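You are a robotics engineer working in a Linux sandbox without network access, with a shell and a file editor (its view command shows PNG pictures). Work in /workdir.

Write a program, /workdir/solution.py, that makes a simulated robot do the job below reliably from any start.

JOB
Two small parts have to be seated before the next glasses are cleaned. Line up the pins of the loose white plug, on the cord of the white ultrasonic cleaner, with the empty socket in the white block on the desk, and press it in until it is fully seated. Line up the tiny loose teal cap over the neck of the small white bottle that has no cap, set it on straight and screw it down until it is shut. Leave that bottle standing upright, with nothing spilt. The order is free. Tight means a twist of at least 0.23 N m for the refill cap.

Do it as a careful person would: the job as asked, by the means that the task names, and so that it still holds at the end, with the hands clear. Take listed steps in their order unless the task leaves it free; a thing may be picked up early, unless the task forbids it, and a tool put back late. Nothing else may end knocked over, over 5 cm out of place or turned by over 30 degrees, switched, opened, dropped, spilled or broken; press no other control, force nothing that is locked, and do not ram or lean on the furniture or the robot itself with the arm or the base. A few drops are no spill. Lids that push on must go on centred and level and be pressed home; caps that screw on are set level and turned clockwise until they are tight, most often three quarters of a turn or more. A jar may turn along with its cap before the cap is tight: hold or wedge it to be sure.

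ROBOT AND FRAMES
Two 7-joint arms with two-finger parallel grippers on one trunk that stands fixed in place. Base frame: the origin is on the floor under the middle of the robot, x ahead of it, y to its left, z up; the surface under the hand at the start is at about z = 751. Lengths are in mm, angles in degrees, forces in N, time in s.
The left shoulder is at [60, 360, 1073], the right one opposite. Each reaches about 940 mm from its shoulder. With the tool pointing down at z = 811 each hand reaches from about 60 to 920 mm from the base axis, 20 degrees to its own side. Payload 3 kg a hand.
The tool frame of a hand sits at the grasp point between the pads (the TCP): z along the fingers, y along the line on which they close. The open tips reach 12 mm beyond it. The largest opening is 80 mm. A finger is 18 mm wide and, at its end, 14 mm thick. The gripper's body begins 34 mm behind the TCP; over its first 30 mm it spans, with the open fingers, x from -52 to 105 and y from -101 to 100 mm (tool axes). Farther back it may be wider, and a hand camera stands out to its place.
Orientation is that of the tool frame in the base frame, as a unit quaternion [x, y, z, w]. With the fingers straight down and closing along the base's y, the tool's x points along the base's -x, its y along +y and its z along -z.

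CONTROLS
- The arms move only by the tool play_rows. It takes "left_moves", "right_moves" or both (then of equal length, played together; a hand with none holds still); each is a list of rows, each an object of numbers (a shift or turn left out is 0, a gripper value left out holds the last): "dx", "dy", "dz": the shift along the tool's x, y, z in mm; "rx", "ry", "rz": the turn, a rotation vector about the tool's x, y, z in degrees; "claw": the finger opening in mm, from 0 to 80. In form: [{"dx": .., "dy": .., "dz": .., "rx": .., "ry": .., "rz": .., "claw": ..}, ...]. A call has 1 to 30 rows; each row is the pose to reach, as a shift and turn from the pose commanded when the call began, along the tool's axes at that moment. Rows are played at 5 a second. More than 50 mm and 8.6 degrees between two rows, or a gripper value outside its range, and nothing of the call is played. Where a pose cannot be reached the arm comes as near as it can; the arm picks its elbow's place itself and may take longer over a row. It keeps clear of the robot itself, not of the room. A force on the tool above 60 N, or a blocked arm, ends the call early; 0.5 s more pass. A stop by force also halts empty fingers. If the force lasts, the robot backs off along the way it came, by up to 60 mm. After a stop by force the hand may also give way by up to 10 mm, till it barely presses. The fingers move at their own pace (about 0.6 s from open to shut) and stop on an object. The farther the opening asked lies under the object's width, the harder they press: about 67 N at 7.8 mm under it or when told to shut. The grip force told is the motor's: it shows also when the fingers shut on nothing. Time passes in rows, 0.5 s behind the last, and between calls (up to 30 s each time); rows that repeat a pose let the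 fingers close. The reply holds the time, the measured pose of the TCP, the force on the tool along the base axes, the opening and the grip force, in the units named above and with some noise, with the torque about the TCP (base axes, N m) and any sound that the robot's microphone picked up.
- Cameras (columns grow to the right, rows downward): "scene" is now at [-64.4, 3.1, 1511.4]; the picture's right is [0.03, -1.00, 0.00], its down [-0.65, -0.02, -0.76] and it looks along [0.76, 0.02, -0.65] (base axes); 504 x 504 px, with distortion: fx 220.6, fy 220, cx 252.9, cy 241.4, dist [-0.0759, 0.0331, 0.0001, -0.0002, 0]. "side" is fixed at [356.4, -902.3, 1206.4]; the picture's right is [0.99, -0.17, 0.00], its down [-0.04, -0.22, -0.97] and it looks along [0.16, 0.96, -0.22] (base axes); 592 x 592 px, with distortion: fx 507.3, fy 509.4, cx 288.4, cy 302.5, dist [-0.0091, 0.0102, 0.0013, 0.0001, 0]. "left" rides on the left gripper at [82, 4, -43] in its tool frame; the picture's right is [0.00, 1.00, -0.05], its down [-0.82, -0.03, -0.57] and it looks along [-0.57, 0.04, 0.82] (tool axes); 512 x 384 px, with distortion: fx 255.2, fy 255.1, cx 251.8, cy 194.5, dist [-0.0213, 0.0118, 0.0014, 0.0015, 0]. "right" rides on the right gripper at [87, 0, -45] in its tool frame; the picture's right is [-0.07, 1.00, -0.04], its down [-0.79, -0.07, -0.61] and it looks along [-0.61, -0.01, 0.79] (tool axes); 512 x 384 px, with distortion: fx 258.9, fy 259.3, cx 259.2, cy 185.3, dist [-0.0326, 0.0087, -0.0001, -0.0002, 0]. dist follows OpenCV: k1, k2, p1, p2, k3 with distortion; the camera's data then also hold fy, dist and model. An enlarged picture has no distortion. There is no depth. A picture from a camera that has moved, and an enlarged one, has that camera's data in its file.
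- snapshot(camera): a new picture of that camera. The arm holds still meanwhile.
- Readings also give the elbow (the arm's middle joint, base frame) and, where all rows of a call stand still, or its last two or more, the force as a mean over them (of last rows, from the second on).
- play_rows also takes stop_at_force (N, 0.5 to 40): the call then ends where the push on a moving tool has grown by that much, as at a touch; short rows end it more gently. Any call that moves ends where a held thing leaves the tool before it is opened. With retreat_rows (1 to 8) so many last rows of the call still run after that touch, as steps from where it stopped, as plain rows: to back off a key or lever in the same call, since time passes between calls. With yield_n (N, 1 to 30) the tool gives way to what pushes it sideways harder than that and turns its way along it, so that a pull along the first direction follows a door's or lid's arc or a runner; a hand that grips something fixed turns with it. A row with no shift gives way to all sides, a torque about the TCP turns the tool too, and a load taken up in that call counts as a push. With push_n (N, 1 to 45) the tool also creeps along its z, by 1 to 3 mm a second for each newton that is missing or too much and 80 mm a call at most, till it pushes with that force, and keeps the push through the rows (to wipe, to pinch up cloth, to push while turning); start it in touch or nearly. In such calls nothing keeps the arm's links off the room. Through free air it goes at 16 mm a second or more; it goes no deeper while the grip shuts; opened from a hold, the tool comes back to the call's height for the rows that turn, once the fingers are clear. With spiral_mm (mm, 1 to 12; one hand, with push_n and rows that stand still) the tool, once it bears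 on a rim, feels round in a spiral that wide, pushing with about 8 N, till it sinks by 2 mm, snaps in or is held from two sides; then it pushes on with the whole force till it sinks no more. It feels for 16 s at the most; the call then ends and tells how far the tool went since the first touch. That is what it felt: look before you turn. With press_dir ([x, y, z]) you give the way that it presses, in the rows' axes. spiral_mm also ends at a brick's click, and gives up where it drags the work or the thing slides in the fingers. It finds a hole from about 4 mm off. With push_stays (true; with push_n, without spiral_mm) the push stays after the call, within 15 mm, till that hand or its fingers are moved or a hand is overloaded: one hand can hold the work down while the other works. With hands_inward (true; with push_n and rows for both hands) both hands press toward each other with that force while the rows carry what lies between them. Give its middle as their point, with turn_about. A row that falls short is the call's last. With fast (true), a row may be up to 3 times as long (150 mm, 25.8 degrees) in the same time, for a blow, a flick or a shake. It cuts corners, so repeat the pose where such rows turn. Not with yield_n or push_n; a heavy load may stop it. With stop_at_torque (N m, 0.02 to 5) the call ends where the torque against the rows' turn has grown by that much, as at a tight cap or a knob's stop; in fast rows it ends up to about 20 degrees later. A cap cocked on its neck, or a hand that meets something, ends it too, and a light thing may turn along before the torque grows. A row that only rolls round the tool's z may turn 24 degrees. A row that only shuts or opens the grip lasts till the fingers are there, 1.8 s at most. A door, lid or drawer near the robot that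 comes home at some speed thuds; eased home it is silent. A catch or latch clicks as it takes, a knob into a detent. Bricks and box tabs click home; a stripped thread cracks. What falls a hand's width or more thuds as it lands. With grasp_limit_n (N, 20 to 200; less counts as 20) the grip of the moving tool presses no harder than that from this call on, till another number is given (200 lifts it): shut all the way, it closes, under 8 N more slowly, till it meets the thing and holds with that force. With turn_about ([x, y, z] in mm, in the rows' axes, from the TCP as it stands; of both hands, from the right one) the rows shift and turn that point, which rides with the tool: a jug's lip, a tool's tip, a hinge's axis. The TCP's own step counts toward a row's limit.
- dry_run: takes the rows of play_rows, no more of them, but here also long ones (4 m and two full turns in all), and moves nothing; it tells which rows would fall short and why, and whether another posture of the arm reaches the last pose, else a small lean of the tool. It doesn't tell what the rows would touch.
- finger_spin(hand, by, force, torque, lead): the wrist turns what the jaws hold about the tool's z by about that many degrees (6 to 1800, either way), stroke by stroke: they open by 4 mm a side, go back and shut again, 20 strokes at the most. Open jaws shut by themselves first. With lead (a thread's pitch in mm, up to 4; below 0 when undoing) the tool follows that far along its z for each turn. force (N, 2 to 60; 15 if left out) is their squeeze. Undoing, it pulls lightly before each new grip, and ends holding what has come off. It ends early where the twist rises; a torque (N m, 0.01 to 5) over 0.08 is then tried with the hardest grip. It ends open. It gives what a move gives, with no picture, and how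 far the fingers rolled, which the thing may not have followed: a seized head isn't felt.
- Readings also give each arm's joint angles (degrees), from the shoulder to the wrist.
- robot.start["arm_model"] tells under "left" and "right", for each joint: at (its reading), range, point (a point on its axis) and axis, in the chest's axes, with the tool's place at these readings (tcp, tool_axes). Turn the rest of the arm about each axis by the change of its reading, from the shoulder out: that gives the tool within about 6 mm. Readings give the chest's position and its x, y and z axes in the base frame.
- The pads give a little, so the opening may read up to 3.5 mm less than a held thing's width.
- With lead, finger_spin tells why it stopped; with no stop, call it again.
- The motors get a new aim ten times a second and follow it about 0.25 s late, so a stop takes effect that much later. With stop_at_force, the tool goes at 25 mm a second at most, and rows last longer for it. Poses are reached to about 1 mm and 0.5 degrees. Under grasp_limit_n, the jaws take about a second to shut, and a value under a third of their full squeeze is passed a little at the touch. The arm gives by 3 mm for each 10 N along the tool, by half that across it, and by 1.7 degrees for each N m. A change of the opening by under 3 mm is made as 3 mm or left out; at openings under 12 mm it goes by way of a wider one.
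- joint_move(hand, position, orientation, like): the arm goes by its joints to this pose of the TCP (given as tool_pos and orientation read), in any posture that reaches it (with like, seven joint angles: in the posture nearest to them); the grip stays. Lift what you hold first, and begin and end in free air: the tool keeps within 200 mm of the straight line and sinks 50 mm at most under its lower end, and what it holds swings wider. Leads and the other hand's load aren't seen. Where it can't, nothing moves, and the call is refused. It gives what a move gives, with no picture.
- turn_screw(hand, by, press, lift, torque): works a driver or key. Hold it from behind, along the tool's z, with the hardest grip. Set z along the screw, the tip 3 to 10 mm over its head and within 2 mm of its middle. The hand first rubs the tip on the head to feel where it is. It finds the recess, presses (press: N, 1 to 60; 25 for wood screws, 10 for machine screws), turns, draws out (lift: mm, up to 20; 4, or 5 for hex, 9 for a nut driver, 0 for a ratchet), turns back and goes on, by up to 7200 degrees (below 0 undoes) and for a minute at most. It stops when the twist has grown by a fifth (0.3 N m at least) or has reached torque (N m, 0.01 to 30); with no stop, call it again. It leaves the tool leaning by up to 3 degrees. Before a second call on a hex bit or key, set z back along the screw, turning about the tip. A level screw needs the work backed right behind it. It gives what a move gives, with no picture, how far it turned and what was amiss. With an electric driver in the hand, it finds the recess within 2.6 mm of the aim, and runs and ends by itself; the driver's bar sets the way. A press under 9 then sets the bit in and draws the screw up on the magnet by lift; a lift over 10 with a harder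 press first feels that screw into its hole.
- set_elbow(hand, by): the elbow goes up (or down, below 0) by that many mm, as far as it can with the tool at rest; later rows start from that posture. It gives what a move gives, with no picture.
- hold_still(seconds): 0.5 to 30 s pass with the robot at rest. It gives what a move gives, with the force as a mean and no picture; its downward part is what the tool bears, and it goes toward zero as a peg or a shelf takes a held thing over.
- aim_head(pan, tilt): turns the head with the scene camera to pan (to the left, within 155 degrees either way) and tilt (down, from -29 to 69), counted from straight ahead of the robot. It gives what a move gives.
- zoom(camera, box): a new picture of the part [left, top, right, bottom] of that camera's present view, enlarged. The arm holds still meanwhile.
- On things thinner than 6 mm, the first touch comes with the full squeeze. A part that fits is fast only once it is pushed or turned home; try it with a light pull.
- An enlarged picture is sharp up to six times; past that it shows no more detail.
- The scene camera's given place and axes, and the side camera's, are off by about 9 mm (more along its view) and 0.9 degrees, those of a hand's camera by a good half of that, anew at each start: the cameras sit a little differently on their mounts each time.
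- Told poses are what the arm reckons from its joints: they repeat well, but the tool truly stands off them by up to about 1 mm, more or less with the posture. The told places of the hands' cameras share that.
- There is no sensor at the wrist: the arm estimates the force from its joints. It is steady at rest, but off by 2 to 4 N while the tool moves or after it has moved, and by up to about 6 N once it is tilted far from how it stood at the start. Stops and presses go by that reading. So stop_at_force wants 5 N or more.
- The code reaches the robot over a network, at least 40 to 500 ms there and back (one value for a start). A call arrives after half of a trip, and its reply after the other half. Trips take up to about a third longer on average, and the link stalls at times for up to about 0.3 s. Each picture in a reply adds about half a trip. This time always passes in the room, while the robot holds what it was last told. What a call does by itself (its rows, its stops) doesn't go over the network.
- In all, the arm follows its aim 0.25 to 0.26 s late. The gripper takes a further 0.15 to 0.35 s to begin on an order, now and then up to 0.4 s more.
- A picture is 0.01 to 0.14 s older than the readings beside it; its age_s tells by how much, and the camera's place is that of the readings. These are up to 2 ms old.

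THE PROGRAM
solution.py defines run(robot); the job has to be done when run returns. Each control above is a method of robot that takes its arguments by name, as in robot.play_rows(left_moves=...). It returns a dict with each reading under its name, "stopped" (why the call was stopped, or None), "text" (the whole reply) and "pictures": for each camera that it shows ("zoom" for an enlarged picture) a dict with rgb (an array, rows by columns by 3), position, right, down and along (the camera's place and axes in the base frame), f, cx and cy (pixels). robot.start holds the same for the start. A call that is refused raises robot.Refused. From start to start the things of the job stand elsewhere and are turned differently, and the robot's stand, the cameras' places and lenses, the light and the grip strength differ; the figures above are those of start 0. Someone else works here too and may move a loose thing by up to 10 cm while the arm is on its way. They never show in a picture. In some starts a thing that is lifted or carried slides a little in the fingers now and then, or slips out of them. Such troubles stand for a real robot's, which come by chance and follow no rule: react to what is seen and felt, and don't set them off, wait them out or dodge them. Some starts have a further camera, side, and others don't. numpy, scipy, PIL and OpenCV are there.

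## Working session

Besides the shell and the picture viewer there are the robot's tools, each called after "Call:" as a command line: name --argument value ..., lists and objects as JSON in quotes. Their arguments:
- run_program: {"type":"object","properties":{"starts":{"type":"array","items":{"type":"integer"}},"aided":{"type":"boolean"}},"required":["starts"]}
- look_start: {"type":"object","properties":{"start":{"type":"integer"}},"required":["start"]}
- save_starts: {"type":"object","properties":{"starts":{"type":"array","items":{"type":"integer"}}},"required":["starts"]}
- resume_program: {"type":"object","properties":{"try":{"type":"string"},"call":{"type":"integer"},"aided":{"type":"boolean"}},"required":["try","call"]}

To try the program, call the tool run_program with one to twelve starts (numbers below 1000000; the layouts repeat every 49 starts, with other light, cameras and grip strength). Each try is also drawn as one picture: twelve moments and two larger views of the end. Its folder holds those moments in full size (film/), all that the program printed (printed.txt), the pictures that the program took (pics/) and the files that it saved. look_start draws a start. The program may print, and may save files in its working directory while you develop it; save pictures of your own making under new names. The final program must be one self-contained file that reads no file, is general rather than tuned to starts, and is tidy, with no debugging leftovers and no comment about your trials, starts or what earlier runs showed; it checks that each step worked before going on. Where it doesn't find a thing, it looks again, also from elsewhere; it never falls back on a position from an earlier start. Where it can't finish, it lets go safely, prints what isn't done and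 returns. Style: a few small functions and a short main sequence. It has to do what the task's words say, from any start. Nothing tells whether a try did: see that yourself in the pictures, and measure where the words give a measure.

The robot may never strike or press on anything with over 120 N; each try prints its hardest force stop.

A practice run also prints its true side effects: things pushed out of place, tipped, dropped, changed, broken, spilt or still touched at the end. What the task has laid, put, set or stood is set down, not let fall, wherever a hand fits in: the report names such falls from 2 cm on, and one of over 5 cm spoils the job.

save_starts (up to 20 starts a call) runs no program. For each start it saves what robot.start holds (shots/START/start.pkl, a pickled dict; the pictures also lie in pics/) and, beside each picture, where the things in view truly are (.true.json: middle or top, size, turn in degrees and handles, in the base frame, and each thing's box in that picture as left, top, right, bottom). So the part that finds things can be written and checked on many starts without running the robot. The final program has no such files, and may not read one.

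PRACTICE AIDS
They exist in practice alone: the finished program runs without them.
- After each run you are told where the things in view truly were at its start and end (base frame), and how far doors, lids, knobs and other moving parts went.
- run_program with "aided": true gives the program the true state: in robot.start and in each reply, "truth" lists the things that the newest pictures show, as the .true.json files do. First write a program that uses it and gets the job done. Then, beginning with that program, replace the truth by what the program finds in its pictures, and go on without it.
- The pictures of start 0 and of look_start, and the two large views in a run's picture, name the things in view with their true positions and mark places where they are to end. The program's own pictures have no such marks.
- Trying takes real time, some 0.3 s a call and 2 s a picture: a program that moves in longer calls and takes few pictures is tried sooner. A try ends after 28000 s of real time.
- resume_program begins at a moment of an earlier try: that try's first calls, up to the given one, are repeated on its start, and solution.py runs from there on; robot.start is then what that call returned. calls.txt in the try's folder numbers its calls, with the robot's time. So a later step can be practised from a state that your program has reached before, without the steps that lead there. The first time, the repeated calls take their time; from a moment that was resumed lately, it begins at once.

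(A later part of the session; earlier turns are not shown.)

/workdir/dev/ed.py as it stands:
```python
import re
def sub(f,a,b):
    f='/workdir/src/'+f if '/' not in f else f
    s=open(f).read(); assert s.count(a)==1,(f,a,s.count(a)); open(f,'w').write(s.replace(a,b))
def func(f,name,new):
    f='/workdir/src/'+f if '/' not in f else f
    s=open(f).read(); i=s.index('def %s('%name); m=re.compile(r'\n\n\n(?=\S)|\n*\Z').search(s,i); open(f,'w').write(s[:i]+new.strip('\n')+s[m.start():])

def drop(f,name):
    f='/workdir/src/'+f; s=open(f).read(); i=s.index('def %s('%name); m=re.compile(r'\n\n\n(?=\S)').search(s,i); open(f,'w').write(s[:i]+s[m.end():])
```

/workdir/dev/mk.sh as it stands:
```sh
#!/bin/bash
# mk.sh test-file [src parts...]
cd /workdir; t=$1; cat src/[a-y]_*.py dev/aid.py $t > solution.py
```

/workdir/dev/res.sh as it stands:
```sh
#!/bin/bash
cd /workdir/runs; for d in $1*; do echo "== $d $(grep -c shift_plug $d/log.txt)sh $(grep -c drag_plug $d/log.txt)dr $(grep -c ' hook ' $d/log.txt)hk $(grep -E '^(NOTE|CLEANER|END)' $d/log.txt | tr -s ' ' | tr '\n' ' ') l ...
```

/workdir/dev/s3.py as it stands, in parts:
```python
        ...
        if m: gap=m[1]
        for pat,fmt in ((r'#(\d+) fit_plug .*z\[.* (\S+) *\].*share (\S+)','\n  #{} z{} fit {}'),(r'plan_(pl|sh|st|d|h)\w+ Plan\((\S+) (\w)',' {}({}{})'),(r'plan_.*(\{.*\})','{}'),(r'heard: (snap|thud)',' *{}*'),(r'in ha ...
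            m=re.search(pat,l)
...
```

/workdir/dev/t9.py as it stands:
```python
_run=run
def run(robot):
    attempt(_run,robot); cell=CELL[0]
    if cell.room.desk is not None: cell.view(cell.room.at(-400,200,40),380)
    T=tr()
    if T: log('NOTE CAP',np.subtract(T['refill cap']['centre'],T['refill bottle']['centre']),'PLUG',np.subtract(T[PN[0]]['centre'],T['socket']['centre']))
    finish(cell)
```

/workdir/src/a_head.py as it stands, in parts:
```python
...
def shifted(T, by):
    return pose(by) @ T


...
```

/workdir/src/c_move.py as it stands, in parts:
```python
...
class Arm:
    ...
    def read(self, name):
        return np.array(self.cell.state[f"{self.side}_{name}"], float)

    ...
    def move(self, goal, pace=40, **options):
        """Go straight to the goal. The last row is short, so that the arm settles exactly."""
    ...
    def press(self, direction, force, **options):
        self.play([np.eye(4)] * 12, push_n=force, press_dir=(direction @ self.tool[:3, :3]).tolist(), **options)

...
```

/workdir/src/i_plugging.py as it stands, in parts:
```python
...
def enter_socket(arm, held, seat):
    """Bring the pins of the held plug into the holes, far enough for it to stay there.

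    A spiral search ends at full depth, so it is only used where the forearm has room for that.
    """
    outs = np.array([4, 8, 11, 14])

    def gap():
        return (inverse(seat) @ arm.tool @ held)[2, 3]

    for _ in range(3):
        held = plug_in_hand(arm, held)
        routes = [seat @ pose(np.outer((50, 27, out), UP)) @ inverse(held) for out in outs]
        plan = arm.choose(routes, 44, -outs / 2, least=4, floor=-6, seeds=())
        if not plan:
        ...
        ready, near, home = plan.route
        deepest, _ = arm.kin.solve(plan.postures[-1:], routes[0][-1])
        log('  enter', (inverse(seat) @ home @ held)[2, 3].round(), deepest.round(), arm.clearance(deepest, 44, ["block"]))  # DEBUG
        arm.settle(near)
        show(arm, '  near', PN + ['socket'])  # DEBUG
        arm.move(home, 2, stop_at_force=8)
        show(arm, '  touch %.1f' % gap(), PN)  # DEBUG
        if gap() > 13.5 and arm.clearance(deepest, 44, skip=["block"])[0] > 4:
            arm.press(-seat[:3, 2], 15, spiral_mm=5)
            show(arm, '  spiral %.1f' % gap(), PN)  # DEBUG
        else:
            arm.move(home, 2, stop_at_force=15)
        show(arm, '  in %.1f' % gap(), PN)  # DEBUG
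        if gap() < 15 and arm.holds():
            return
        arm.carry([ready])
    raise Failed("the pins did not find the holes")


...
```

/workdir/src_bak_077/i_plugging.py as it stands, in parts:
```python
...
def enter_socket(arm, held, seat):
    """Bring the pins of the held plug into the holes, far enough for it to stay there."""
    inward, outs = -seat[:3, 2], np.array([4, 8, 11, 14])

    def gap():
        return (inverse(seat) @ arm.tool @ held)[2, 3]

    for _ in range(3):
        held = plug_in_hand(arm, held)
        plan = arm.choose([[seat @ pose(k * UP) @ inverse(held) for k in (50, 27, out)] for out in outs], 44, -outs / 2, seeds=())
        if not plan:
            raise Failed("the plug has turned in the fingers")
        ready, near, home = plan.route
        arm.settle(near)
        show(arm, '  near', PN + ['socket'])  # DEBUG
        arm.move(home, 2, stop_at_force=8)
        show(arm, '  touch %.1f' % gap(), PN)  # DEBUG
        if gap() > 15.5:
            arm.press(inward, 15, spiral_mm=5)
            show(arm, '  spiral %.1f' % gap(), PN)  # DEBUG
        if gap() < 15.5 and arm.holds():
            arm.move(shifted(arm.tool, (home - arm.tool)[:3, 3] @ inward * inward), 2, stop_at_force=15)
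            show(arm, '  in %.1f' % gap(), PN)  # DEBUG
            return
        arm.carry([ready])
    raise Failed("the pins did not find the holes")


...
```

```bash
cd /workdir; cp -r src src_bak_089; dev/res.sh 089 | grep == | sed 's/CLEANER moved/CL/; s/NOTE //' ; python dev/s3.py 089_start493 089_start501 089_start502 089_start506 | grep -v -e cleaner -e CAP; cat dev/ih.py
```

```text
== 089_start492 0sh 0dr 2hk CAP [ 0. 0. 47.] PLUG [-14. 0. 0.] CL [0. 0. 0.] END 698.0  leant: thud:0
== 089_start493 2sh 0dr 2hk CAP [ 0. 0. 48.] PLUG [-14. 0. 0.] CL [0. 0. 0.] END 1304.4  leant: thud:0
== 089_start494 0sh 0dr 1hk CAP [ 0. 0. 47.] PLUG [-14. 0. 0.] CL [0. 0. 0.] END 557.8  leant: thud:0
== 089_start495 0sh 0dr 1hk CAP [ 0. 0. 47.] PLUG [-13. 1. 0.] CL [0. 0. 0.] END 567.7  leant: thud:0
== 089_start496 0sh 0dr 2hk CAP [ 0. 0. 47.] PLUG [-13. 2. 0.] CL [0. 0. 0.] END 513.8  leant: thud:0
== 089_start497 0sh 0dr 1hk CAP [ 0. 0. 47.] PLUG [-14. 2. 0.] CL [0. 0. 0.] END 594.6  leant: thud:0
== 089_start500 1sh 0dr 1hk CAP [ 0. 0. 47.] PLUG [-14. 0. 0.] CL [0. 0. 0.] END 700.4  leant: thud:0
== 089_start501 0sh 0dr 2hk CAP [ 0. 0. 48.] PLUG [-13. 1. 0.] CL [0. 0. 0.] END 670.5  leant: thud:0
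== 089_start502 0sh 0dr 1hk CAP [ 0. 0. 48.] PLUG [-14. 0. 0.] CL [0. 0. 0.] END 812.0  leant: thud:0
== 089_start504 0sh 0dr 1hk CAP [ 0. 0. 47.] PLUG [-14. -1. 0.] CL [0. 0. 0.] END 562.9  leant: thud:0
== 089_start505 0sh 1dr 2hk CAP [ 0. 0. 48.] PLUG [-13. 1. 0.] CL [-12. -20. 0.] END 595.1  leant: thud:0
== 089_start506 1sh 0dr 1hk CAP [ 0. 0. 48.] PLUG [-14. 1. 0.] CL [0. 0. 0.] END 777.0  leant: thud:0
089_start493:
  #91 z0.9 fit 0.97 pl(1.33r){side l1 r-0 h0.0 a0 w249} c0.96 c0.96 h0.46 !the plug has slid in the g55.8
  #167 z0.38 fit 0.91 h(-0.60h){END l16 r84 h0.0 a0 w-120} c0.96 c0.96 a0.81 a0.81 a0.9 c0.95 c0.91 h0.95 !the plug has turned in t g55.8
  #308 z0.97 fit 0.99 h(-2.35h){side^ l25 r5 h0.1 a0 w64} sh(-1.40l){side l35 r-0 h0.4 a0 w-10} c0.98 c0.98 shift
  #379 z0.61 fit 0.72 pl(0.14r){side l27 r-22 h0.0 a0 w28} c0.61 c0.6 h0.47 !the plug has slid in the g55.8
  #462 z0.62 fit 0.93 pl(-1.92r){side l39 r-22 h1.7 a0 w50} h(-1.69h){END^ l29 r-24 h1.9 a4 w49} sh(-2.72l){END l29 r-24 h1.9 a4 w1} c0.95 c0.94 shift
089_start501:
  #93 z0.89 fit 0.86 pl(-0.66r){side l14 r4 h0.0 a0 w-157} c0.92 c0.94 h0.54 !the plug has slid in the g55.9
089_start502:
  #92 z0.92 fit 0.95 pl(1.61r){side l11 r-3 h0.0 a0 w238} c0.92 c0.91 h0.87 touch18.2 spiral14.9 in14.9 insert touch12.9 !the plug is not in the s g80.0
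089_start506:
  #90 z0.78 fit 0.93 h(-2.80h){side^ l38 r0 h0.0 a0 w17} sh(1.05r){side l38 r0 h0.0 a0 w-48} c0.92 c0.89 shift
# ih.py RUN...: in-hand fits against the truth
exec(open('/workdir/dev/ds.py').read())
def recs(*pats):
    for r in runs(*pats):
        try: D=load(r); H=D['hand']
        except Exception: continue
        for i,e in enumerate(H):
            if e.get('truth') and 'tool' in e: yield r,i,e
def err(P,t):
    yaw=bearing(P[:3,0]); d=(yaw-t['yaw']+90)%180-90
    return np.r_[d,np.degrees(np.arccos(P[2,2]))-t['tilt'],apply(P,(0,0,-9.5))-t['centre']]
if __name__=='__main__':
    ims=[]
    for r,i,e in recs(*sys.argv[1:]):
        t=e['truth']; v=unpack(e['view'])
        print(r[:3],r[9:],i,'gap',e['gap'],'plan',err(e['plug'],t).round(),'seen',err(e['seen'],t).round(),t['size'],apply(inverse(e['seen']),v.pose[:3,3]).round())
        ims.append(label(cv2.resize(draw(v,PLUG,e['seen'],45),(220,220),interpolation=cv2.INTER_AREA),r[9:]+':%d %.0f'%(i,err(e['seen'],t)[0])))
    sheet(ims,8)
```

```bash
cd /workdir && python dev/ih.py 089_start493 089_start501 089_start502 | cut -c1-120; grep -E "^  (near|touch|spiral|in |press|after|enter)|heard" runs/089_start502/log.txt | head -32 | cut -c1-170
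```

```text
089 493 0 gap 35.0 plan [ -1.  -3. -19.  -1.   7.] seen [ -1.  -8. -25.  -1. -13.] [36.0, 40.0, 43.0] [ -1. 121.   4.]
089 493 1 gap 36.0 plan [ 0.  0.  1. -1. -4.] seen [ 0. -1.  0. -1. -1.] [36.0, 40.0, 43.0] [-4. 98. -0.]
089 493 2 gap 35.7 plan [26.  0. -8.  8.  1.] seen [ 12. -25.  -7.   5.  -5.] [36.0, 40.0, 43.0] [-8. 93. 43.]
089 493 3 gap 36.4 plan [-2. -1.  1. -0.  4.] seen [-2. -5. -0. -0. -1.] [36.0, 40.0, 43.0] [  1. -28.  96.]
089 501 0 gap 40.5 plan [-5.  2. -1. -1. -1.] seen [-5.  0. -5. -1.  0.] [36.0, 40.0, 43.0] [ -0. -37. 107.]
089 501 1 gap 39.9 plan [6. 0. 0. 1. 0.] seen [ 3. -2. -0.  0. -1.] [36.0, 40.0, 43.0] [-11. 116.  15.]
089 502 0 gap 40.2 plan [ 6.  1. -0.  2. -1.] seen [ 2. -1. -0.  0. -1.] [36.0, 40.0, 43.0] [-12.  96.  -0.]
089 502 1 gap 36.2 plan [ 1.  0.  0.  0. -2.] seen [ 0. -3. -1.  0. -0.] [36.0, 40.0, 43.0] [-3. 94. 13.]
  in hand 0.87 [ 0.86  0.76 -0.1 ] [-2.17 -3.04 -5.55]
  enter 4.0 [[ 27.  71. -29.  58. -72.  -1. -82.]] (array([50.75]), array([60.05]))
  near 180.5 [873.9, -139.1, 837.0] F [0.4, 2.2, -1.0] gap 40.2 ([890.0, -139.0, 834.0], -93.0, 91) ([930.0, -140.0, 835.0], -90.0, 90)
  touch 18.2 182.6 [882.7, -137.9, 836.9] F [-1.0, 1.6, -0.2] gap 40.0 ([898.0, -138.0, 834.0], -93.0, 91)
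  spiral 14.9 197.2 [886.0, -141.7, 833.7] F [-3.6, 0.9, 0.7] gap 37.6 ([902.0, -141.0, 833.0], -86.0, 98)
  in 14.9 197.2 [886.0, -141.7, 833.7] F [-3.6, 0.9, 0.7] gap 37.6 ([902.0, -141.0, 833.0], -86.0, 98)
  press with right [ 823.5 -138.9  836.1] z[ 1.   -0.01 -0.09] h-0
  touch 12.9 209.2 [868.6, -139.3, 836.3] F [0.2, 2.4, 0.2] gap 0.0 ([894.0, -153.0, 777.0], -140.0, 23)
  press 12.0 209.9 [869.5, -139.1, 836.6] F [0.2, 2.4, 0.3] gap 0.0 ([894.0, -153.0, 777.0], -140.0, 23)
  press 11.1 210.7 [870.4, -139.3, 836.3] F [-1.0, 2.2, 0.4] gap 0.0 ([894.0, -153.0, 777.0], -140.0, 23)
  press 8.6 211.5 [872.9, -139.3, 836.3] F [0.3, 2.5, 0.3] gap 0.0 ([894.0, -153.0, 777.0], -140.0, 23)
  press 8.0 212.3 [873.5, -139.2, 836.4] F [-1.0, 2.5, -0.2] gap 0.0 ([894.0, -153.0, 777.0], -140.0, 23)
  press 6.8 213.0 [874.7, -139.3, 836.3] F [-0.5, 2.5, -0.6] gap 0.0 ([894.0, -153.0, 777.0], -140.0, 23)
  press 4.9 213.8 [876.6, -139.9, 836.1] F [-0.1, 2.3, -1.0] gap 0.0 ([894.0, -153.0, 777.0], -140.0, 23)
  press 3.7 214.6 [877.8, -139.8, 836.0] F [-0.4, 2.2, -0.5] gap 0.0 ([894.0, -153.0, 777.0], -140.0, 23)
  press 2.9 215.4 [878.6, -139.7, 835.9] F [-0.1, 2.0, -0.7] gap 0.0 ([894.0, -153.0, 777.0], -140.0, 23)
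  press 1.6 216.1 [879.9, -139.4, 836.2] F [-0.2, 1.7, 0.0] gap 0.0 ([894.0, -153.0, 777.0], -140.0, 23)
  press 0.4 216.9 [881.1, -139.4, 836.1] F [-0.2, 2.2, -0.3] gap 0.0 ([894.0, -153.0, 777.0], -140.0, 23)
  press -1.2 217.7 [882.7, -139.0, 836.4] F [-0.6, 3.1, -0.9] gap 0.0 ([894.0, -153.0, 777.0], -140.0, 23)
  press -2.3 218.4 [883.8, -139.3, 836.2] F [-1.0, 2.0, -0.1] gap 0.0 ([894.0, -153.0, 777.0], -140.0, 23)
  press -4.7 219.2 [886.2, -139.6, 836.1] F [-0.2, 1.7, 1.0] gap 0.0 ([894.0, -153.0, 777.0], -140.0, 23)
  press -5.4 220.0 [886.9, -139.5, 836.1] F [0.1, 1.3, 0.7] gap 0.0 ([894.0, -153.0, 777.0], -140.0, 23)
  press -6.7 220.8 [888.2, -139.6, 836.2] F [0.3, 1.1, 0.8] gap 0.0 ([894.0, -153.0, 777.0], -140.0, 23)
  press -7.5 221.5 [889.0, -139.5, 835.7] F [0.8, 2.9, 0.3] gap 0.0 ([894.0, -153.0, 777.0], -140.0, 23)
  after 223.7 [824.1, -139.5, 836.4] F [0.9, 2.9, 0.1] gap 0.0 ([894.0, -153.0, 777.0], -140.0, 23) ([930.0, -140.0, 835.0], -90.0, 90)
  in hand 0.95 [-0.12  2.29  1.22] [-3.1  -0.42 -0.88]
  enter 4.0 [[  28.   73.  -29.   51. -115.    5.  -33.]] (array([58.99]), array([48.33]))
  near 440.6 [874.8, -139.6, 836.0] F [-0.3, 2.3, -0.3] gap 36.2 ([890.0, -140.0, 836.0], -90.0, 93) ([930.0, -140.0, 835.0], -90.0, 90)
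  touch 13.7 443.3 [888.2, -139.3, 834.6] F [1.2, 3.2, 0.2] gap 36.0 ([904.0, -139.0, 834.0], -91.0, 93)
  spiral 6.0 449.1 [895.9, -139.5, 837.3] F [-3.8, -0.6, -0.7] gap 36.0 ([911.0, -139.0, 836.0], -90.0, 89)
  in 6.0 449.1 [895.9, -139.5, 837.3] F [-3.8, -0.6, -0.7] gap 36.0 ([911.0, -139.0, 836.0], -90.0, 89)
  press with right [ 823.5 -138.9  836.1] z[ 1.   -0.01 -0.09] h-0
```

View /tmp/m.png

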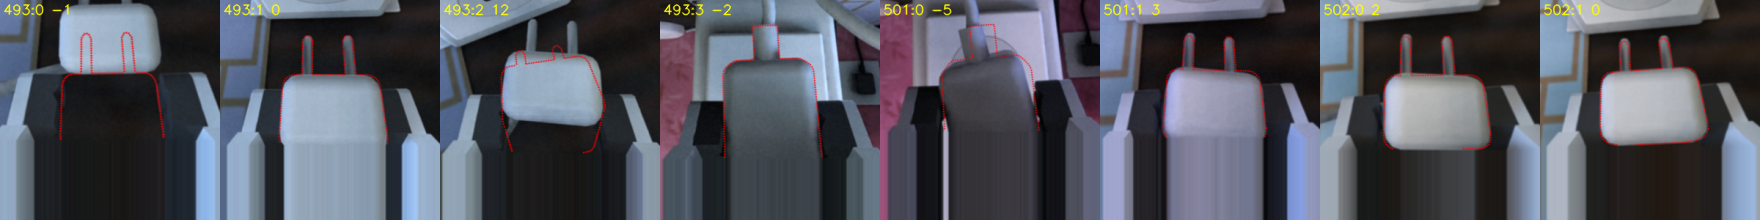

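```bash
cd /workdir && cat > /tmp/e.py <<'E'
exec(open('/workdir/dev/ed.py').read())
sub('i_plugging.py','''        else:
            arm.move(home, 2, stop_at_force=15)
''','''        arm.move(shifted(arm.tool, max(0, (home - arm.tool)[:3, 3] @ inward) * inward), 2, stop_at_force=15)
''')
sub('i_plugging.py','arm.press(-seat[:3, 2], 15, spiral_mm=5)','arm.press(inward, 15, spiral_mm=5)')
sub('i_plugging.py','    outs = np.array([4, 8, 11, 14])\n','    outs, inward = np.array([4, 8, 11, 14]), -seat[:3, 2]\n')
E
python /tmp/e.py; dev/mk.sh dev/t9.py
```

```text
(no output)
```

Call:
run_program --starts '[509,511,514,516,519,520,521,524,525,528,530,531]' --aided true

```text
start 509: the program ran to its end; ended at 528 s after 368 calls; force stops 0; side effects: none; picture: runs/090_start509/film.png
truly, at the start (base frame, mm): ultrasonic cleaner plug middle [750.0, -70.0, 775.0], turned 129.0 degrees; socket middle [824.0, -189.0, 834.0], turned -89.0 degrees; refill bottle middle [401.0, 144.0, 806.0], turned -42.0 degrees; keyboard middle [819.0, 152.0, 1044.0], turned -93.0 degrees; cleaner lid middle [630.0, 203.0, 848.0], turned to -0.0 degrees (shut 0.0, open 98.0); cleaner start button middle [570.0, 141.0, 838.0], slid to -0.0 (shut 0.0, open 2.0); ultrasonic cleaner middle [619.0, 202.0, 797.0], turned -89.0 degrees; refill cap middle [448.0, -85.0, 762.0], turned -57.0 degrees; refill cap middle [562.0, 490.0, 855.0], turned -35.0 degrees; reading glasses middle [767.0, 106.0, 778.0], turned -81.0 degrees; ultrasonic cleaner cord middle [721.0, -28.0, 762.0]
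truly, at the end (base frame, mm): ultrasonic cleaner plug middle [811.0, -189.0, 834.0], turned -89.0 degrees; socket middle [824.0, -189.0, 834.0], turned -89.0 degrees; refill bottle middle [406.0, 149.0, 806.0], turned -44.0 degrees; refill cap middle [562.0, 490.0, 855.0], turned -35.0 degrees; measuring jug middle [407.0, 584.0, 827.0], turned -89.0 degrees; empty refill bottle middle [562.0, 490.0, 808.0], turned -35.0 degrees
truly, parts that move: cleaner lid turns from 0 (shut) to 98 (open) degrees: -0 at the start, -0 to -0 on the way, -0 at the end; cleaner start button slides from 0 (shut) to 2 (open) mm: -0 at the start, -0 to -0 on the way, -0 at the end; reading glasses left temple turns from 84 (shut) to 0 (open) degrees: 0 at the start, 0 to 0 on the way, 0 at the end; desk lamp switch slides from 0 (shut) to 2 (open) mm: -0 at the start, -0 to -0 on the way, -0 at the end; reading glasses right temple turns from 88 (shut) to 0 (open) degrees: 0 at the start, 0 to 0 on the way, 0 at the end; monitor screen turns from 0 (shut) to 15 (open) degrees: -0 at the start, -0 to -0 on the way, -0 at the end; top pedestal drawer slides from 0 (shut) to 455 (open) mm: 0 at the start, 0 to 0 on the way, 0 at the end; middle pedestal drawer slides from 0 (shut) to 455 (open) mm: 0 at the start, 0 to 0 on the way, 0 at the end

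start 511: the program ran to its end; ended at 728 s after 476 calls; force stops 0; side effects: none; picture: runs/090_start511/film.png
truly, at the start (base frame, mm): ultrasonic cleaner plug middle [828.0, -89.0, 769.0], turned 5.0 degrees; socket middle [913.0, -164.0, 829.0], turned -92.0 degrees; refill bottle middle [588.0, 201.0, 801.0], turned 138.0 degrees; cleaner start button middle [679.0, 181.0, 833.0], slid to -0.0 (shut 0.0, open 2.0); cleaner lid middle [743.0, 239.0, 842.0], turned to -0.0 degrees (shut 0.0, open 98.0); ultrasonic cleaner middle [732.0, 239.0, 791.0], turned -92.0 degrees; refill cap middle [678.0, 537.0, 849.0], turned -69.0 degrees; refill cap middle [538.0, -19.0, 756.0], turned -34.0 degrees; keyboard middle [919.0, 161.0, 1038.0], turned -90.0 degrees; empty refill bottle middle [678.0, 537.0, 802.0], turned -69.0 degrees; measuring jug middle [560.0, 593.0, 821.0], turned -98.0 degrees; ultrasonic cleaner cord middle [781.0, -37.0, 760.0]; lens brush middle [768.0, 399.0, 757.0], turned -30.0 degrees
truly, at the end (base frame, mm): ultrasonic cleaner plug middle [899.0, -163.0, 829.0], turned -92.0 degrees; socket middle [913.0, -164.0, 829.0], turned -92.0 degrees; refill bottle middle [585.0, 203.0, 801.0], turned 137.0 degrees; measuring jug middle [560.0, 593.0, 821.0], turned -98.0 degrees
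truly, parts that move: cleaner start button slides from 0 (shut) to 2 (open) mm: -0 at the start, -0 to -0 on the way, -0 at the end; cleaner lid turns from 0 (shut) to 98 (open) degrees: -0 at the start, -0 to -0 on the way, -0 at the end; reading glasses left temple turns from 84 (shut) to 0 (open) degrees: 0 at the start, 0 to 0 on the way, 0 at the end; reading glasses right temple turns from 88 (shut) to 0 (open) degrees: 0 at the start, 0 to 0 on the way, 0 at the end; desk lamp switch slides from 0 (shut) to 2 (open) mm: -0 at the start, -0 to -0 on the way, -0 at the end; top pedestal drawer slides from 0 (shut) to 455 (open) mm: 0 at the start, 0 to 0 on the way, 0 at the end; middle pedestal drawer slides from 0 (shut) to 455 (open) mm: 0 at the start, 0 to 0 on the way, 0 at the end
shut_bottle, try 1: what the hand carried slipped out or got caught

start 514: the program ran to its end; ended at 1217 s after 753 calls; force stops 0; side effects: none; picture: runs/090_start514/film.png
truly, at the start (base frame, mm): ultrasonic cleaner plug middle [702.0, 27.0, 774.0], turned 162.0 degrees; socket middle [894.0, -227.0, 835.0], turned -95.0 degrees; refill bottle middle [568.0, -142.0, 807.0], turned -34.0 degrees; keyboard middle [916.0, 97.0, 1044.0], turned -93.0 degrees; cleaner start button middle [677.0, 129.0, 839.0], slid to -0.0 (shut 0.0, open 2.0); cleaner lid middle [744.0, 183.0, 848.0], turned to -0.0 degrees (shut 0.0, open 98.0); ultrasonic cleaner middle [733.0, 184.0, 797.0], turned -95.0 degrees; ultrasonic cleaner cord middle [750.0, 15.0, 789.0]; refill cap middle [520.0, -85.0, 762.0], turned -61.0 degrees
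truly, at the end (base frame, mm): ultrasonic cleaner plug middle [881.0, -226.0, 835.0], turned -95.0 degrees; socket middle [894.0, -227.0, 835.0], turned -95.0 degrees; refill bottle middle [566.0, -141.0, 807.0], turned -33.0 degrees; measuring jug middle [538.0, 534.0, 827.0], turned -37.0 degrees
truly, parts that move: cleaner start button slides from 0 (shut) to 2 (open) mm: -0 at the start, -0 to -0 on the way, -0 at the end; cleaner lid turns from 0 (shut) to 98 (open) degrees: -0 at the start, -0 to -0 on the way, -0 at the end; reading glasses left temple turns from 84 (shut) to 0 (open) degrees: 0 at the start, 0 to 0 on the way, 0 at the end; desk lamp switch slides from 0 (shut) to 2 (open) mm: -0 at the start, -0 to -0 on the way, -0 at the end; reading glasses right temple turns from 88 (shut) to 0 (open) degrees: 0 at the start, 0 to 0 on the way, 0 at the end; top pedestal drawer slides from 0 (shut) to 455 (open) mm: 0 at the start, 0 to 0 on the way, 0 at the end; computer power button slides from 0 (shut) to 2 (open) mm: -0 at the start, -0 to -0 on the way, -0 at the end; middle pedestal drawer slides from 0 (shut) to 455 (open) mm: 0 at the start, 0 to 0 on the way, 0 at the end
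plug_in, try 1: the plug has slid in the fingers
shut_bottle, try 1: what the hand carried slipped out or got caught
shut_bottle, try 2: what the hand carried slipped out or got caught

start 516: the program ran to its end; ended at 576 s after 355 calls; force stops 0; side effects: none; picture: runs/090_start516/film.png
truly, at the start (base frame, mm): ultrasonic cleaner plug middle [875.0, -63.0, 770.0], turned 113.0 degrees; socket middle [944.0, -210.0, 829.0], turned -93.0 degrees; refill bottle middle [481.0, 60.0, 801.0], turned 136.0 degrees; cleaner start button middle [713.0, 136.0, 833.0], slid to -0.0 (shut 0.0, open 2.0); cleaner lid middle [777.0, 193.0, 842.0], turned to -0.0 degrees (shut 0.0, open 98.0); keyboard middle [953.0, 115.0, 1038.0], turned -91.0 degrees; refill cap middle [580.0, -85.0, 756.0], turned -81.0 degrees; ultrasonic cleaner middle [766.0, 194.0, 791.0], turned -93.0 degrees
truly, at the end (base frame, mm): ultrasonic cleaner plug middle [931.0, -210.0, 829.0], turned -93.0 degrees; socket middle [944.0, -210.0, 829.0], turned -93.0 degrees; refill bottle middle [485.0, 63.0, 801.0], turned 133.0 degrees; measuring jug middle [568.0, 613.0, 821.0], turned -58.0 degrees
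truly, parts that move: cleaner start button slides from 0 (shut) to 2 (open) mm: -0 at the start, -0 to -0 on the way, -0 at the end; cleaner lid turns from 0 (shut) to 98 (open) degrees: -0 at the start, -0 to -0 on the way, -0 at the end; reading glasses left temple turns from 84 (shut) to 0 (open) degrees: 0 at the start, 0 to 0 on the way, 0 at the end; desk lamp switch slides from 0 (shut) to 2 (open) mm: -0 at the start, -0 to -0 on the way, -0 at the end; reading glasses right temple turns from 88 (shut) to 0 (open) degrees: 0 at the start, 0 to 0 on the way, 0 at the end; top pedestal drawer slides from 0 (shut) to 455 (open) mm: 0 at the start, 0 to 0 on the way, 0 at the end; computer power button slides from 0 (shut) to 2 (open) mm: -0 at the start, -0 to -0 on the way, -0 at the end; middle pedestal drawer slides from 0 (shut) to 455 (open) mm: 0 at the start, 0 to 0 on the way, 0 at the end

start 519: the program ran to its end; ended at 1141 s after 817 calls; force stops 0; side effects: none; picture: runs/090_start519/film.png
truly, at the start (base frame, mm): ultrasonic cleaner plug middle [559.0, -14.0, 772.0], turned 135.0 degrees; socket middle [817.0, -124.0, 829.0], turned -91.0 degrees; refill bottle middle [427.0, 160.0, 801.0], turned 101.0 degrees; cleaner start button middle [576.0, 216.0, 833.0], slid to -0.0 (shut 0.0, open 2.0); cleaner lid middle [638.0, 275.0, 842.0], turned to -0.0 degrees (shut 0.0, open 98.0); ultrasonic cleaner middle [628.0, 275.0, 791.0], turned -91.0 degrees; keyboard middle [816.0, 201.0, 1037.0], turned -89.0 degrees; refill cap middle [574.0, 569.0, 850.0], turned -147.0 degrees; computer mouse middle [977.0, 27.0, 1045.0], turned -106.0 degrees; empty refill bottle middle [574.0, 569.0, 802.0], turned -147.0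 degrees; ultrasonic cleaner cord middle [651.0, 44.0, 778.0]; reading glasses middle [774.0, 173.0, 771.0], turned -83.0 degrees; lens brush middle [732.0, 463.0, 757.0], turned -57.0 degrees; measuring jug middle [426.0, 626.0, 821.0], turned -36.0 degrees
truly, at the end (base frame, mm): ultrasonic cleaner plug middle [804.0, -123.0, 829.0], turned -91.0 degrees; socket middle [817.0, -124.0, 829.0], turned -91.0 degrees; refill bottle middle [428.0, 163.0, 801.0], turned 105.0 degrees; refill cap middle [574.0, 569.0, 850.0], turned -147.0 degrees; measuring jug middle [426.0, 626.0, 821.0], turned -36.0 degrees; empty refill bottle middle [574.0, 569.0, 802.0], turned -147.0 degrees
truly, parts that move: cleaner start button slides from 0 (shut) to 2 (open) mm: -0 at the start, -0 to -0 on the way, -0 at the end; cleaner lid turns from 0 (shut) to 98 (open) degrees: -0 at the start, -0 to -0 on the way, -0 at the end; reading glasses left temple turns from 84 (shut) to 0 (open) degrees: 0 at the start, 0 to 0 on the way, 0 at the end; desk lamp switch slides from 0 (shut) to 2 (open) mm: -0 at the start, -0 to -0 on the way, -0 at the end; reading glasses right temple turns from 88 (shut) to 0 (open) degrees: 0 at the start, 0 to 0 on the way, 0 at the end; computer power button slides from 0 (shut) to 2 (open) mm: -0 at the start, -0 to -0 on the way, -0 at the end; top pedestal drawer slides from 0 (shut) to 455 (open) mm: 0 at the start, 0 to 0 on the way, 0 at the end; middle pedestal drawer slides from 0 (shut) to 455 (open) mm: 0 at the start, 0 to 0 on the way, 0 at the end
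shut_bottle, try 1: the cap did not become tight
shut_bottle, try 2: the cap did not become tight

start 520: the program ran to its end; ended at 703 s after 490 calls; force stops 0; side effects: none; picture: runs/090_start520/film.png
truly, at the start (base frame, mm): ultrasonic cleaner plug middle [713.0, -109.0, 778.0], turned 175.0 degrees; socket middle [901.0, -249.0, 836.0], turned -94.0 degrees; refill bottle middle [438.0, 90.0, 808.0], turned -126.0 degrees; keyboard middle [929.0, 60.0, 1045.0], turned -99.0 degrees; cleaner lid middle [743.0, 158.0, 849.0], turned to -0.0 degrees (shut 0.0, open 98.0); cleaner start button middle [678.0, 103.0, 840.0], slid to -0.0 (shut 0.0, open 2.0); ultrasonic cleaner middle [732.0, 159.0, 798.0], turned -94.0 degrees; refill cap middle [518.0, -104.0, 763.0], turned -133.0 degrees; refill cap middle [705.0, 456.0, 856.0], turned -127.0 degrees; lens brush middle [743.0, 340.0, 763.0], turned 32.0 degrees; reading glasses middle [866.0, 50.0, 780.0], turned -86.0 degrees; ultrasonic cleaner cord middle [755.0, -49.0, 785.0]
truly, at the end (base frame, mm): ultrasonic cleaner plug middle [887.0, -248.0, 836.0], turned -96.0 degrees; socket middle [901.0, -249.0, 836.0], turned -94.0 degrees; refill bottle middle [439.0, 92.0, 808.0], turned -127.0 degrees
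truly, parts that move: cleaner lid turns from 0 (shut) to 98 (open) degrees: -0 at the start, -0 to -0 on the way, -0 at the end; cleaner start button slides from 0 (shut) to 2 (open) mm: -0 at the start, -0 to -0 on the way, -0 at the end; reading glasses left temple turns from 84 (shut) to 0 (open) degrees: 0 at the start, 0 to 0 on the way, 0 at the end; desk lamp switch slides from 0 (shut) to 2 (open) mm: -0 at the start, -0 to -0 on the way, -0 at the end; reading glasses right temple turns from 88 (shut) to 0 (open) degrees: 0 at the start, 0 to 0 on the way, 0 at the end; top pedestal drawer slides from 0 (shut) to 455 (open) mm: 0 at the start, 0 to 0 on the way, 0 at the end; middle pedestal drawer slides from 0 (shut) to 455 (open) mm: 0 at the start, 0 to 0 on the way, 0 at the end
plug_in, try 1: the plug has turned in the fingers
plug_in, try 2: the plug has slid in the fingers

start 521: the program ran to its end; ended at 576 s after 353 calls; force stops 0; side effects: none; picture: runs/090_start521/film.png
truly, at the start (base frame, mm): ultrasonic cleaner plug middle [782.0, 38.0, 776.0], turned 147.0 degrees; socket middle [916.0, -162.0, 835.0], turned -88.0 degrees; refill bottle middle [424.0, -127.0, 807.0], turned 127.0 degrees; cleaner start button middle [657.0, 164.0, 839.0], slid to -0.0 (shut 0.0, open 2.0); cleaner lid middle [716.0, 226.0, 848.0], turned to -0.0 degrees (shut 0.0, open 98.0); refill cap middle [535.0, -46.0, 762.0], turned -98.0 degrees; keyboard middle [898.0, 162.0, 1044.0], turned -86.0 degrees; ultrasonic cleaner middle [705.0, 226.0, 797.0], turned -88.0 degrees
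truly, at the end (base frame, mm): ultrasonic cleaner plug middle [901.0, -163.0, 835.0], turned -89.0 degrees; socket middle [916.0, -162.0, 835.0], turned -88.0 degrees; refill bottle middle [424.0, -125.0, 807.0], turned 126.0 degrees; measuring jug middle [501.0, 625.0, 827.0], turned -86.0 degrees; refill cap middle [651.0, 522.0, 856.0], turned -79.0 degrees
truly, parts that move: cleaner start button slides from 0 (shut) to 2 (open) mm: -0 at the start, -0 to -0 on the way, -0 at the end; cleaner lid turns from 0 (shut) to 98 (open) degrees: -0 at the start, -0 to -0 on the way, -0 at the end; reading glasses left temple turns from 84 (shut) to 0 (open) degrees: 0 at the start, 0 to 0 on the way, 0 at the end; reading glasses right temple turns from 88 (shut) to 0 (open) degrees: 0 at the start, 0 to 0 on the way, 0 at the end; computer power button slides from 0 (shut) to 2 (open) mm: -0 at the start, -0 to -0 on the way, -0 at the end; top pedestal drawer slides from 0 (shut) to 455 (open) mm: 0 at the start, 0 to 0 on the way, 0 at the end; desk lamp switch slides from 0 (shut) to 2 (open) mm: -0 at the start, -0 to -0 on the way, -0 at the end; middle pedestal drawer slides from 0 (shut) to 455 (open) mm: 0 at the start, 0 to 0 on the way, 0 at the end

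start 524: the program ran to its end; ended at 639 s after 406 calls; force stops 0; side effects: none; picture: runs/090_start524/film.png
truly, at the start (base frame, mm): ultrasonic cleaner plug middle [809.0, 5.0, 775.0], turned 139.0 degrees; socket middle [827.0, -176.0, 832.0], turned -88.0 degrees; refill bottle middle [385.0, 151.0, 804.0], turned -31.0 degrees; keyboard middle [810.0, 148.0, 1041.0], turned -86.0 degrees; cleaner lid middle [629.0, 212.0, 845.0], turned to -0.0 degrees (shut 0.0, open 98.0); cleaner start button middle [569.0, 150.0, 836.0], slid to -0.0 (shut 0.0, open 2.0); ultrasonic cleaner middle [618.0, 212.0, 794.0], turned -88.0 degrees; refill cap middle [542.0, 505.0, 853.0], turned -132.0 degrees
truly, at the end (base frame, mm): ultrasonic cleaner plug middle [814.0, -177.0, 832.0], turned -88.0 degrees; socket middle [827.0, -176.0, 832.0], turned -88.0 degrees; refill bottle middle [379.0, 168.0, 804.0], turned -13.0 degrees; refill cap middle [542.0, 505.0, 853.0], turned -132.0 degrees; measuring jug middle [386.0, 530.0, 824.0], turned -147.0 degrees; empty refill bottle middle [542.0, 505.0, 805.0], turned -132.0 degrees
truly, parts that move: cleaner lid turns from 0 (shut) to 98 (open) degrees: -0 at the start, -0 to -0 on the way, -0 at the end; cleaner start button slides from 0 (shut) to 2 (open) mm: -0 at the start, -0 to -0 on the way, -0 at the end; reading glasses left temple turns from 84 (shut) to 0 (open) degrees: 0 at the start, 0 to 0 on the way, 0 at the end; desk lamp switch slides from 0 (shut) to 2 (open) mm: -0 at the start, -0 to -0 on the way, -0 at the end; reading glasses right temple turns from 88 (shut) to 0 (open) degrees: 0 at the start, 0 to 0 on the way, 0 at the end; monitor screen turns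 from 0 (shut) to 15 (open) degrees: -0 at the start, -0 to -0 on the way, -0 at the end; top pedestal drawer slides from 0 (shut) to 455 (open) mm: 0 at the start, 0 to 0 on the way, 0 at the end; middle pedestal drawer slides from 0 (shut) to 455 (open) mm: 0 at the start, 0 to 0 on the way, 0 at the end

start 525: the program ran to its end; ended at 860 s after 604 calls; force stops 0; side effects: none; picture: runs/090_start525/film.png
truly, at the start (base frame, mm): ultrasonic cleaner plug middle [621.0, -62.0, 765.0], turned 112.0 degrees; socket middle [822.0, -270.0, 823.0], turned -91.0 degrees; refill bottle middle [435.0, 224.0, 795.0], turned -4.0 degrees; cleaner lid middle [646.0, 129.0, 836.0], turned to -0.0 degrees (shut 0.0, open 98.0); cleaner start button middle [583.0, 71.0, 827.0], slid to -0.0 (shut 0.0, open 2.0); refill cap middle [595.0, 440.0, 843.0], turned -105.0 degrees; ultrasonic cleaner middle [635.0, 130.0, 785.0], turned -91.0 degrees; keyboard middle [823.0, 55.0, 1031.0], turned -89.0 degrees; empty refill bottle middle [595.0, 440.0, 796.0], turned -105.0 degrees; refill cap middle [452.0, -146.0, 750.0], turned -62.0 degrees; lens brush middle [645.0, 350.0, 750.0], turned -31.0 degrees; ultrasonic cleaner cord middle [687.0, -68.0, 768.0]; measuring jug middle [462.0, 539.0, 815.0], turned -123.0 degrees
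truly, at the end (base frame, mm): ultrasonic cleaner plug middle [808.0, -270.0, 823.0], turned -93.0 degrees; socket middle [822.0, -270.0, 823.0], turned -91.0 degrees; refill bottle middle [432.0, 224.0, 795.0], turned -4.0 degrees; measuring jug middle [462.0, 539.0, 815.0], turned -123.0 degrees; refill cap middle [595.0, 440.0, 843.0], turned -105.0 degrees; refill cap middle [432.0, 224.0, 842.0], turned -175.0 degrees
truly, parts that move: cleaner lid turns from 0 (shut) to 98 (open) degrees: -0 at the start, -0 to -0 on the way, -0 at the end; cleaner start button slides from 0 (shut) to 2 (open) mm: -0 at the start, -0 to -0 on the way, -0 at the end; reading glasses left temple turns from 84 (shut) to 0 (open) degrees: 0 at the start, 0 to 0 on the way, 0 at the end; reading glasses right temple turns from 88 (shut) to 0 (open) degrees: 0 at the start, 0 to 0 on the way, 0 at the end; monitor screen turns from 0 (shut) to 15 (open) degrees: -0 at the start, -0 to -0 on the way, -0 at the end; computer power button slides from 0 (shut) to 2 (open) mm: -0 at the start, -0 to -0 on the way, -0 at the end; top pedestal drawer slides from 0 (shut) to 455 (open) mm: 0 at the start, 0 to 0 on the way, 0 at the end; middle pedestal drawer slides from 0 (shut) to 455 (open) mm: 0 at the start, 0 to 0 on the way, 0 at the end
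plug_in, try 1: the plug has turned in the fingers
shut_bottle, try 1: what the hand carried slipped out or got caught

start 528: the program ran to its end; ended at 501 s after 363 calls; force stops 0; side effects: none; picture: runs/090_start528/film.png
truly, at the start (base frame, mm): ultrasonic cleaner plug middle [584.0, 18.0, 764.0], turned 63.0 degrees; socket middle [783.0, -135.0, 823.0], turned -93.0 degrees; refill bottle middle [387.0, 156.0, 795.0], turned -125.0 degrees; cleaner lid middle [615.0, 268.0, 836.0], turned to -0.0 degrees (shut 0.0, open 98.0); keyboard middle [791.0, 190.0, 1032.0], turned -91.0 degrees; cleaner start button middle [551.0, 211.0, 827.0], slid to -0.0 (shut 0.0, open 2.0); ultrasonic cleaner middle [604.0, 268.0, 785.0], turned -93.0 degrees; refill cap middle [565.0, 564.0, 844.0], turned -138.0 degrees; empty refill bottle middle [565.0, 564.0, 796.0], turned -138.0 degrees; lens brush middle [699.0, 467.0, 751.0], turned -42.0 degrees; reading glasses middle [750.0, 163.0, 765.0], turned -85.0 degrees; reading glasses right temple middle [824.0, 230.0, 764.0], turned to 0.0 degrees (shut 88.0, open 0.0); ultrasonic cleaner cord middle [615.0, 25.0, 753.0]
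truly, at the end (base frame, mm): ultrasonic cleaner plug middle [770.0, -134.0, 823.0], turned -93.0 degrees; socket middle [783.0, -135.0, 823.0], turned -93.0 degrees; refill bottle middle [389.0, 158.0, 795.0], turned -126.0 degrees; refill cap middle [565.0, 564.0, 844.0], turned -138.0 degrees; measuring jug middle [416.0, 662.0, 815.0], turned -93.0 degrees
truly, parts that move: cleaner lid turns from 0 (shut) to 98 (open) degrees: -0 at the start, -0 to -0 on the way, -0 at the end; cleaner start button slides from 0 (shut) to 2 (open) mm: -0 at the start, -0 to -0 on the way, -0 at the end; reading glasses right temple turns from 88 (shut) to 0 (open) degrees: 0 at the start, 0 to 0 on the way, 0 at the end; reading glasses left temple turns from 84 (shut) to 0 (open) degrees: 0 at the start, 0 to 0 on the way, 0 at the end; desk lamp switch slides from 0 (shut) to 2 (open) mm: -0 at the start, -0 to -0 on the way, -0 at the end; computer power button slides from 0 (shut) to 2 (open) mm: -0 at the start, -0 to -0 on the way, -0 at the end; top pedestal drawer slides from 0 (shut) to 455 (open) mm: 0 at the start, 0 to 0 on the way, 0 at the end; middle pedestal drawer slides from 0 (shut) to 455 (open) mm: 0 at the start, 0 to 0 on the way, 0 at the end

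start 530: the program ran to its end; ended at 539 s after 351 calls; force stops 0; side effects: none; picture: runs/090_start530/film.png
truly, at the start (base frame, mm): ultrasonic cleaner plug middle [697.0, 26.0, 773.0], turned 75.0 degrees; socket middle [984.0, -152.0, 830.0], turned -90.0 degrees; refill bottle middle [555.0, 117.0, 802.0], turned 36.0 degrees; cleaner start button middle [739.0, 185.0, 834.0], slid to -0.0 (shut 0.0, open 2.0); cleaner lid middle [801.0, 245.0, 843.0], turned to -0.0 degrees (shut 0.0, open 98.0); refill cap middle [607.0, -40.0, 757.0], turned -94.0 degrees; ultrasonic cleaner middle [790.0, 245.0, 792.0], turned -90.0 degrees
truly, at the end (base frame, mm): ultrasonic cleaner plug middle [970.0, -151.0, 830.0], turned -90.0 degrees; socket middle [984.0, -152.0, 830.0], turned -90.0 degrees; refill bottle middle [558.0, 116.0, 802.0], turned 34.0 degrees; measuring jug middle [543.0, 626.0, 822.0], turned -104.0 degrees
truly, parts that move: cleaner start button slides from 0 (shut) to 2 (open) mm: -0 at the start, -0 to -0 on the way, -0 at the end; cleaner lid turns from 0 (shut) to 98 (open) degrees: -0 at the start, -0 to -0 on the way, -0 at the end; reading glasses left temple turns from 84 (shut) to 0 (open) degrees: 0 at the start, 0 to 0 on the way, 0 at the end; reading glasses right temple turns from 88 (shut) to 0 (open) degrees: 0 at the start, 0 to 0 on the way, 0 at the end; desk lamp switch slides from 0 (shut) to 2 (open) mm: -0 at the start, -0 to -0 on the way, -0 at the end; top pedestal drawer slides from 0 (shut) to 455 (open) mm: 0 at the start, 0 to 0 on the way, 0 at the end; middle pedestal drawer slides from 0 (shut) to 455 (open) mm: 0 at the start, 0 to 0 on the way, 0 at the end

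start 531: the program ran to its end; ended at 500 s after 352 calls; force stops 0; side effects: none; picture: runs/090_start531/film.png
truly, at the start (base frame, mm): ultrasonic cleaner plug middle [609.0, 96.0, 779.0], turned 47.0 degrees; socket middle [862.0, -67.0, 836.0], turned -87.0 degrees; refill bottle middle [417.0, 281.0, 808.0], turned 127.0 degrees; refill cap middle [476.0, 40.0, 764.0], turned -44.0 degrees; cleaner lid middle [654.0, 317.0, 850.0], turned to -0.0 degrees (shut 0.0, open 98.0); cleaner start button middle [596.0, 254.0, 840.0], slid to -0.0 (shut 0.0, open 2.0); ultrasonic cleaner cord middle [671.0, 81.0, 781.0]; refill cap middle [578.0, 613.0, 857.0], turned -141.0 degrees; keyboard middle [837.0, 257.0, 1045.0], turned -85.0 degrees; ultrasonic cleaner middle [643.0, 317.0, 799.0], turned -87.0 degrees; empty refill bottle middle [578.0, 613.0, 810.0], turned -141.0 degrees
truly, at the end (base frame, mm): ultrasonic cleaner plug middle [848.0, -68.0, 836.0], turned -87.0 degrees; socket middle [862.0, -67.0, 836.0], turned -87.0 degrees; refill bottle middle [415.0, 284.0, 808.0], turned 129.0 degrees; refill cap middle [415.0, 284.0, 856.0], turned 136.0 degrees; refill cap middle [578.0, 613.0, 857.0], turned -141.0 degrees
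truly, parts that move: cleaner lid turns from 0 (shut) to 98 (open) degrees: -0 at the start, -0 to -0 on the way, -0 at the end; cleaner start button slides from 0 (shut) to 2 (open) mm: -0 at the start, -0 to -0 on the way, -0 at the end; reading glasses left temple turns from 84 (shut) to 0 (open) degrees: 0 at the start, 0 to 0 on the way, 0 at the end; reading glasses right temple turns from 88 (shut) to 0 (open) degrees: 0 at the start, 0 to 0 on the way, 0 at the end; desk lamp switch slides from 0 (shut) to 2 (open) mm: -0 at the start, -0 to -0 on the way, -0 at the end; computer power button slides from 0 (shut) to 2 (open) mm: -0 at the start, -0 to -0 on the way, -0 at the end; top pedestal drawer slides from 0 (shut) to 455 (open) mm: 0 at the start, 0 to 0 on the way, 0 at the end; middle pedestal drawer slides from 0 (shut) to 455 (open) mm: 0 at the start, 0 to 0 on the way, 0 at the end
```

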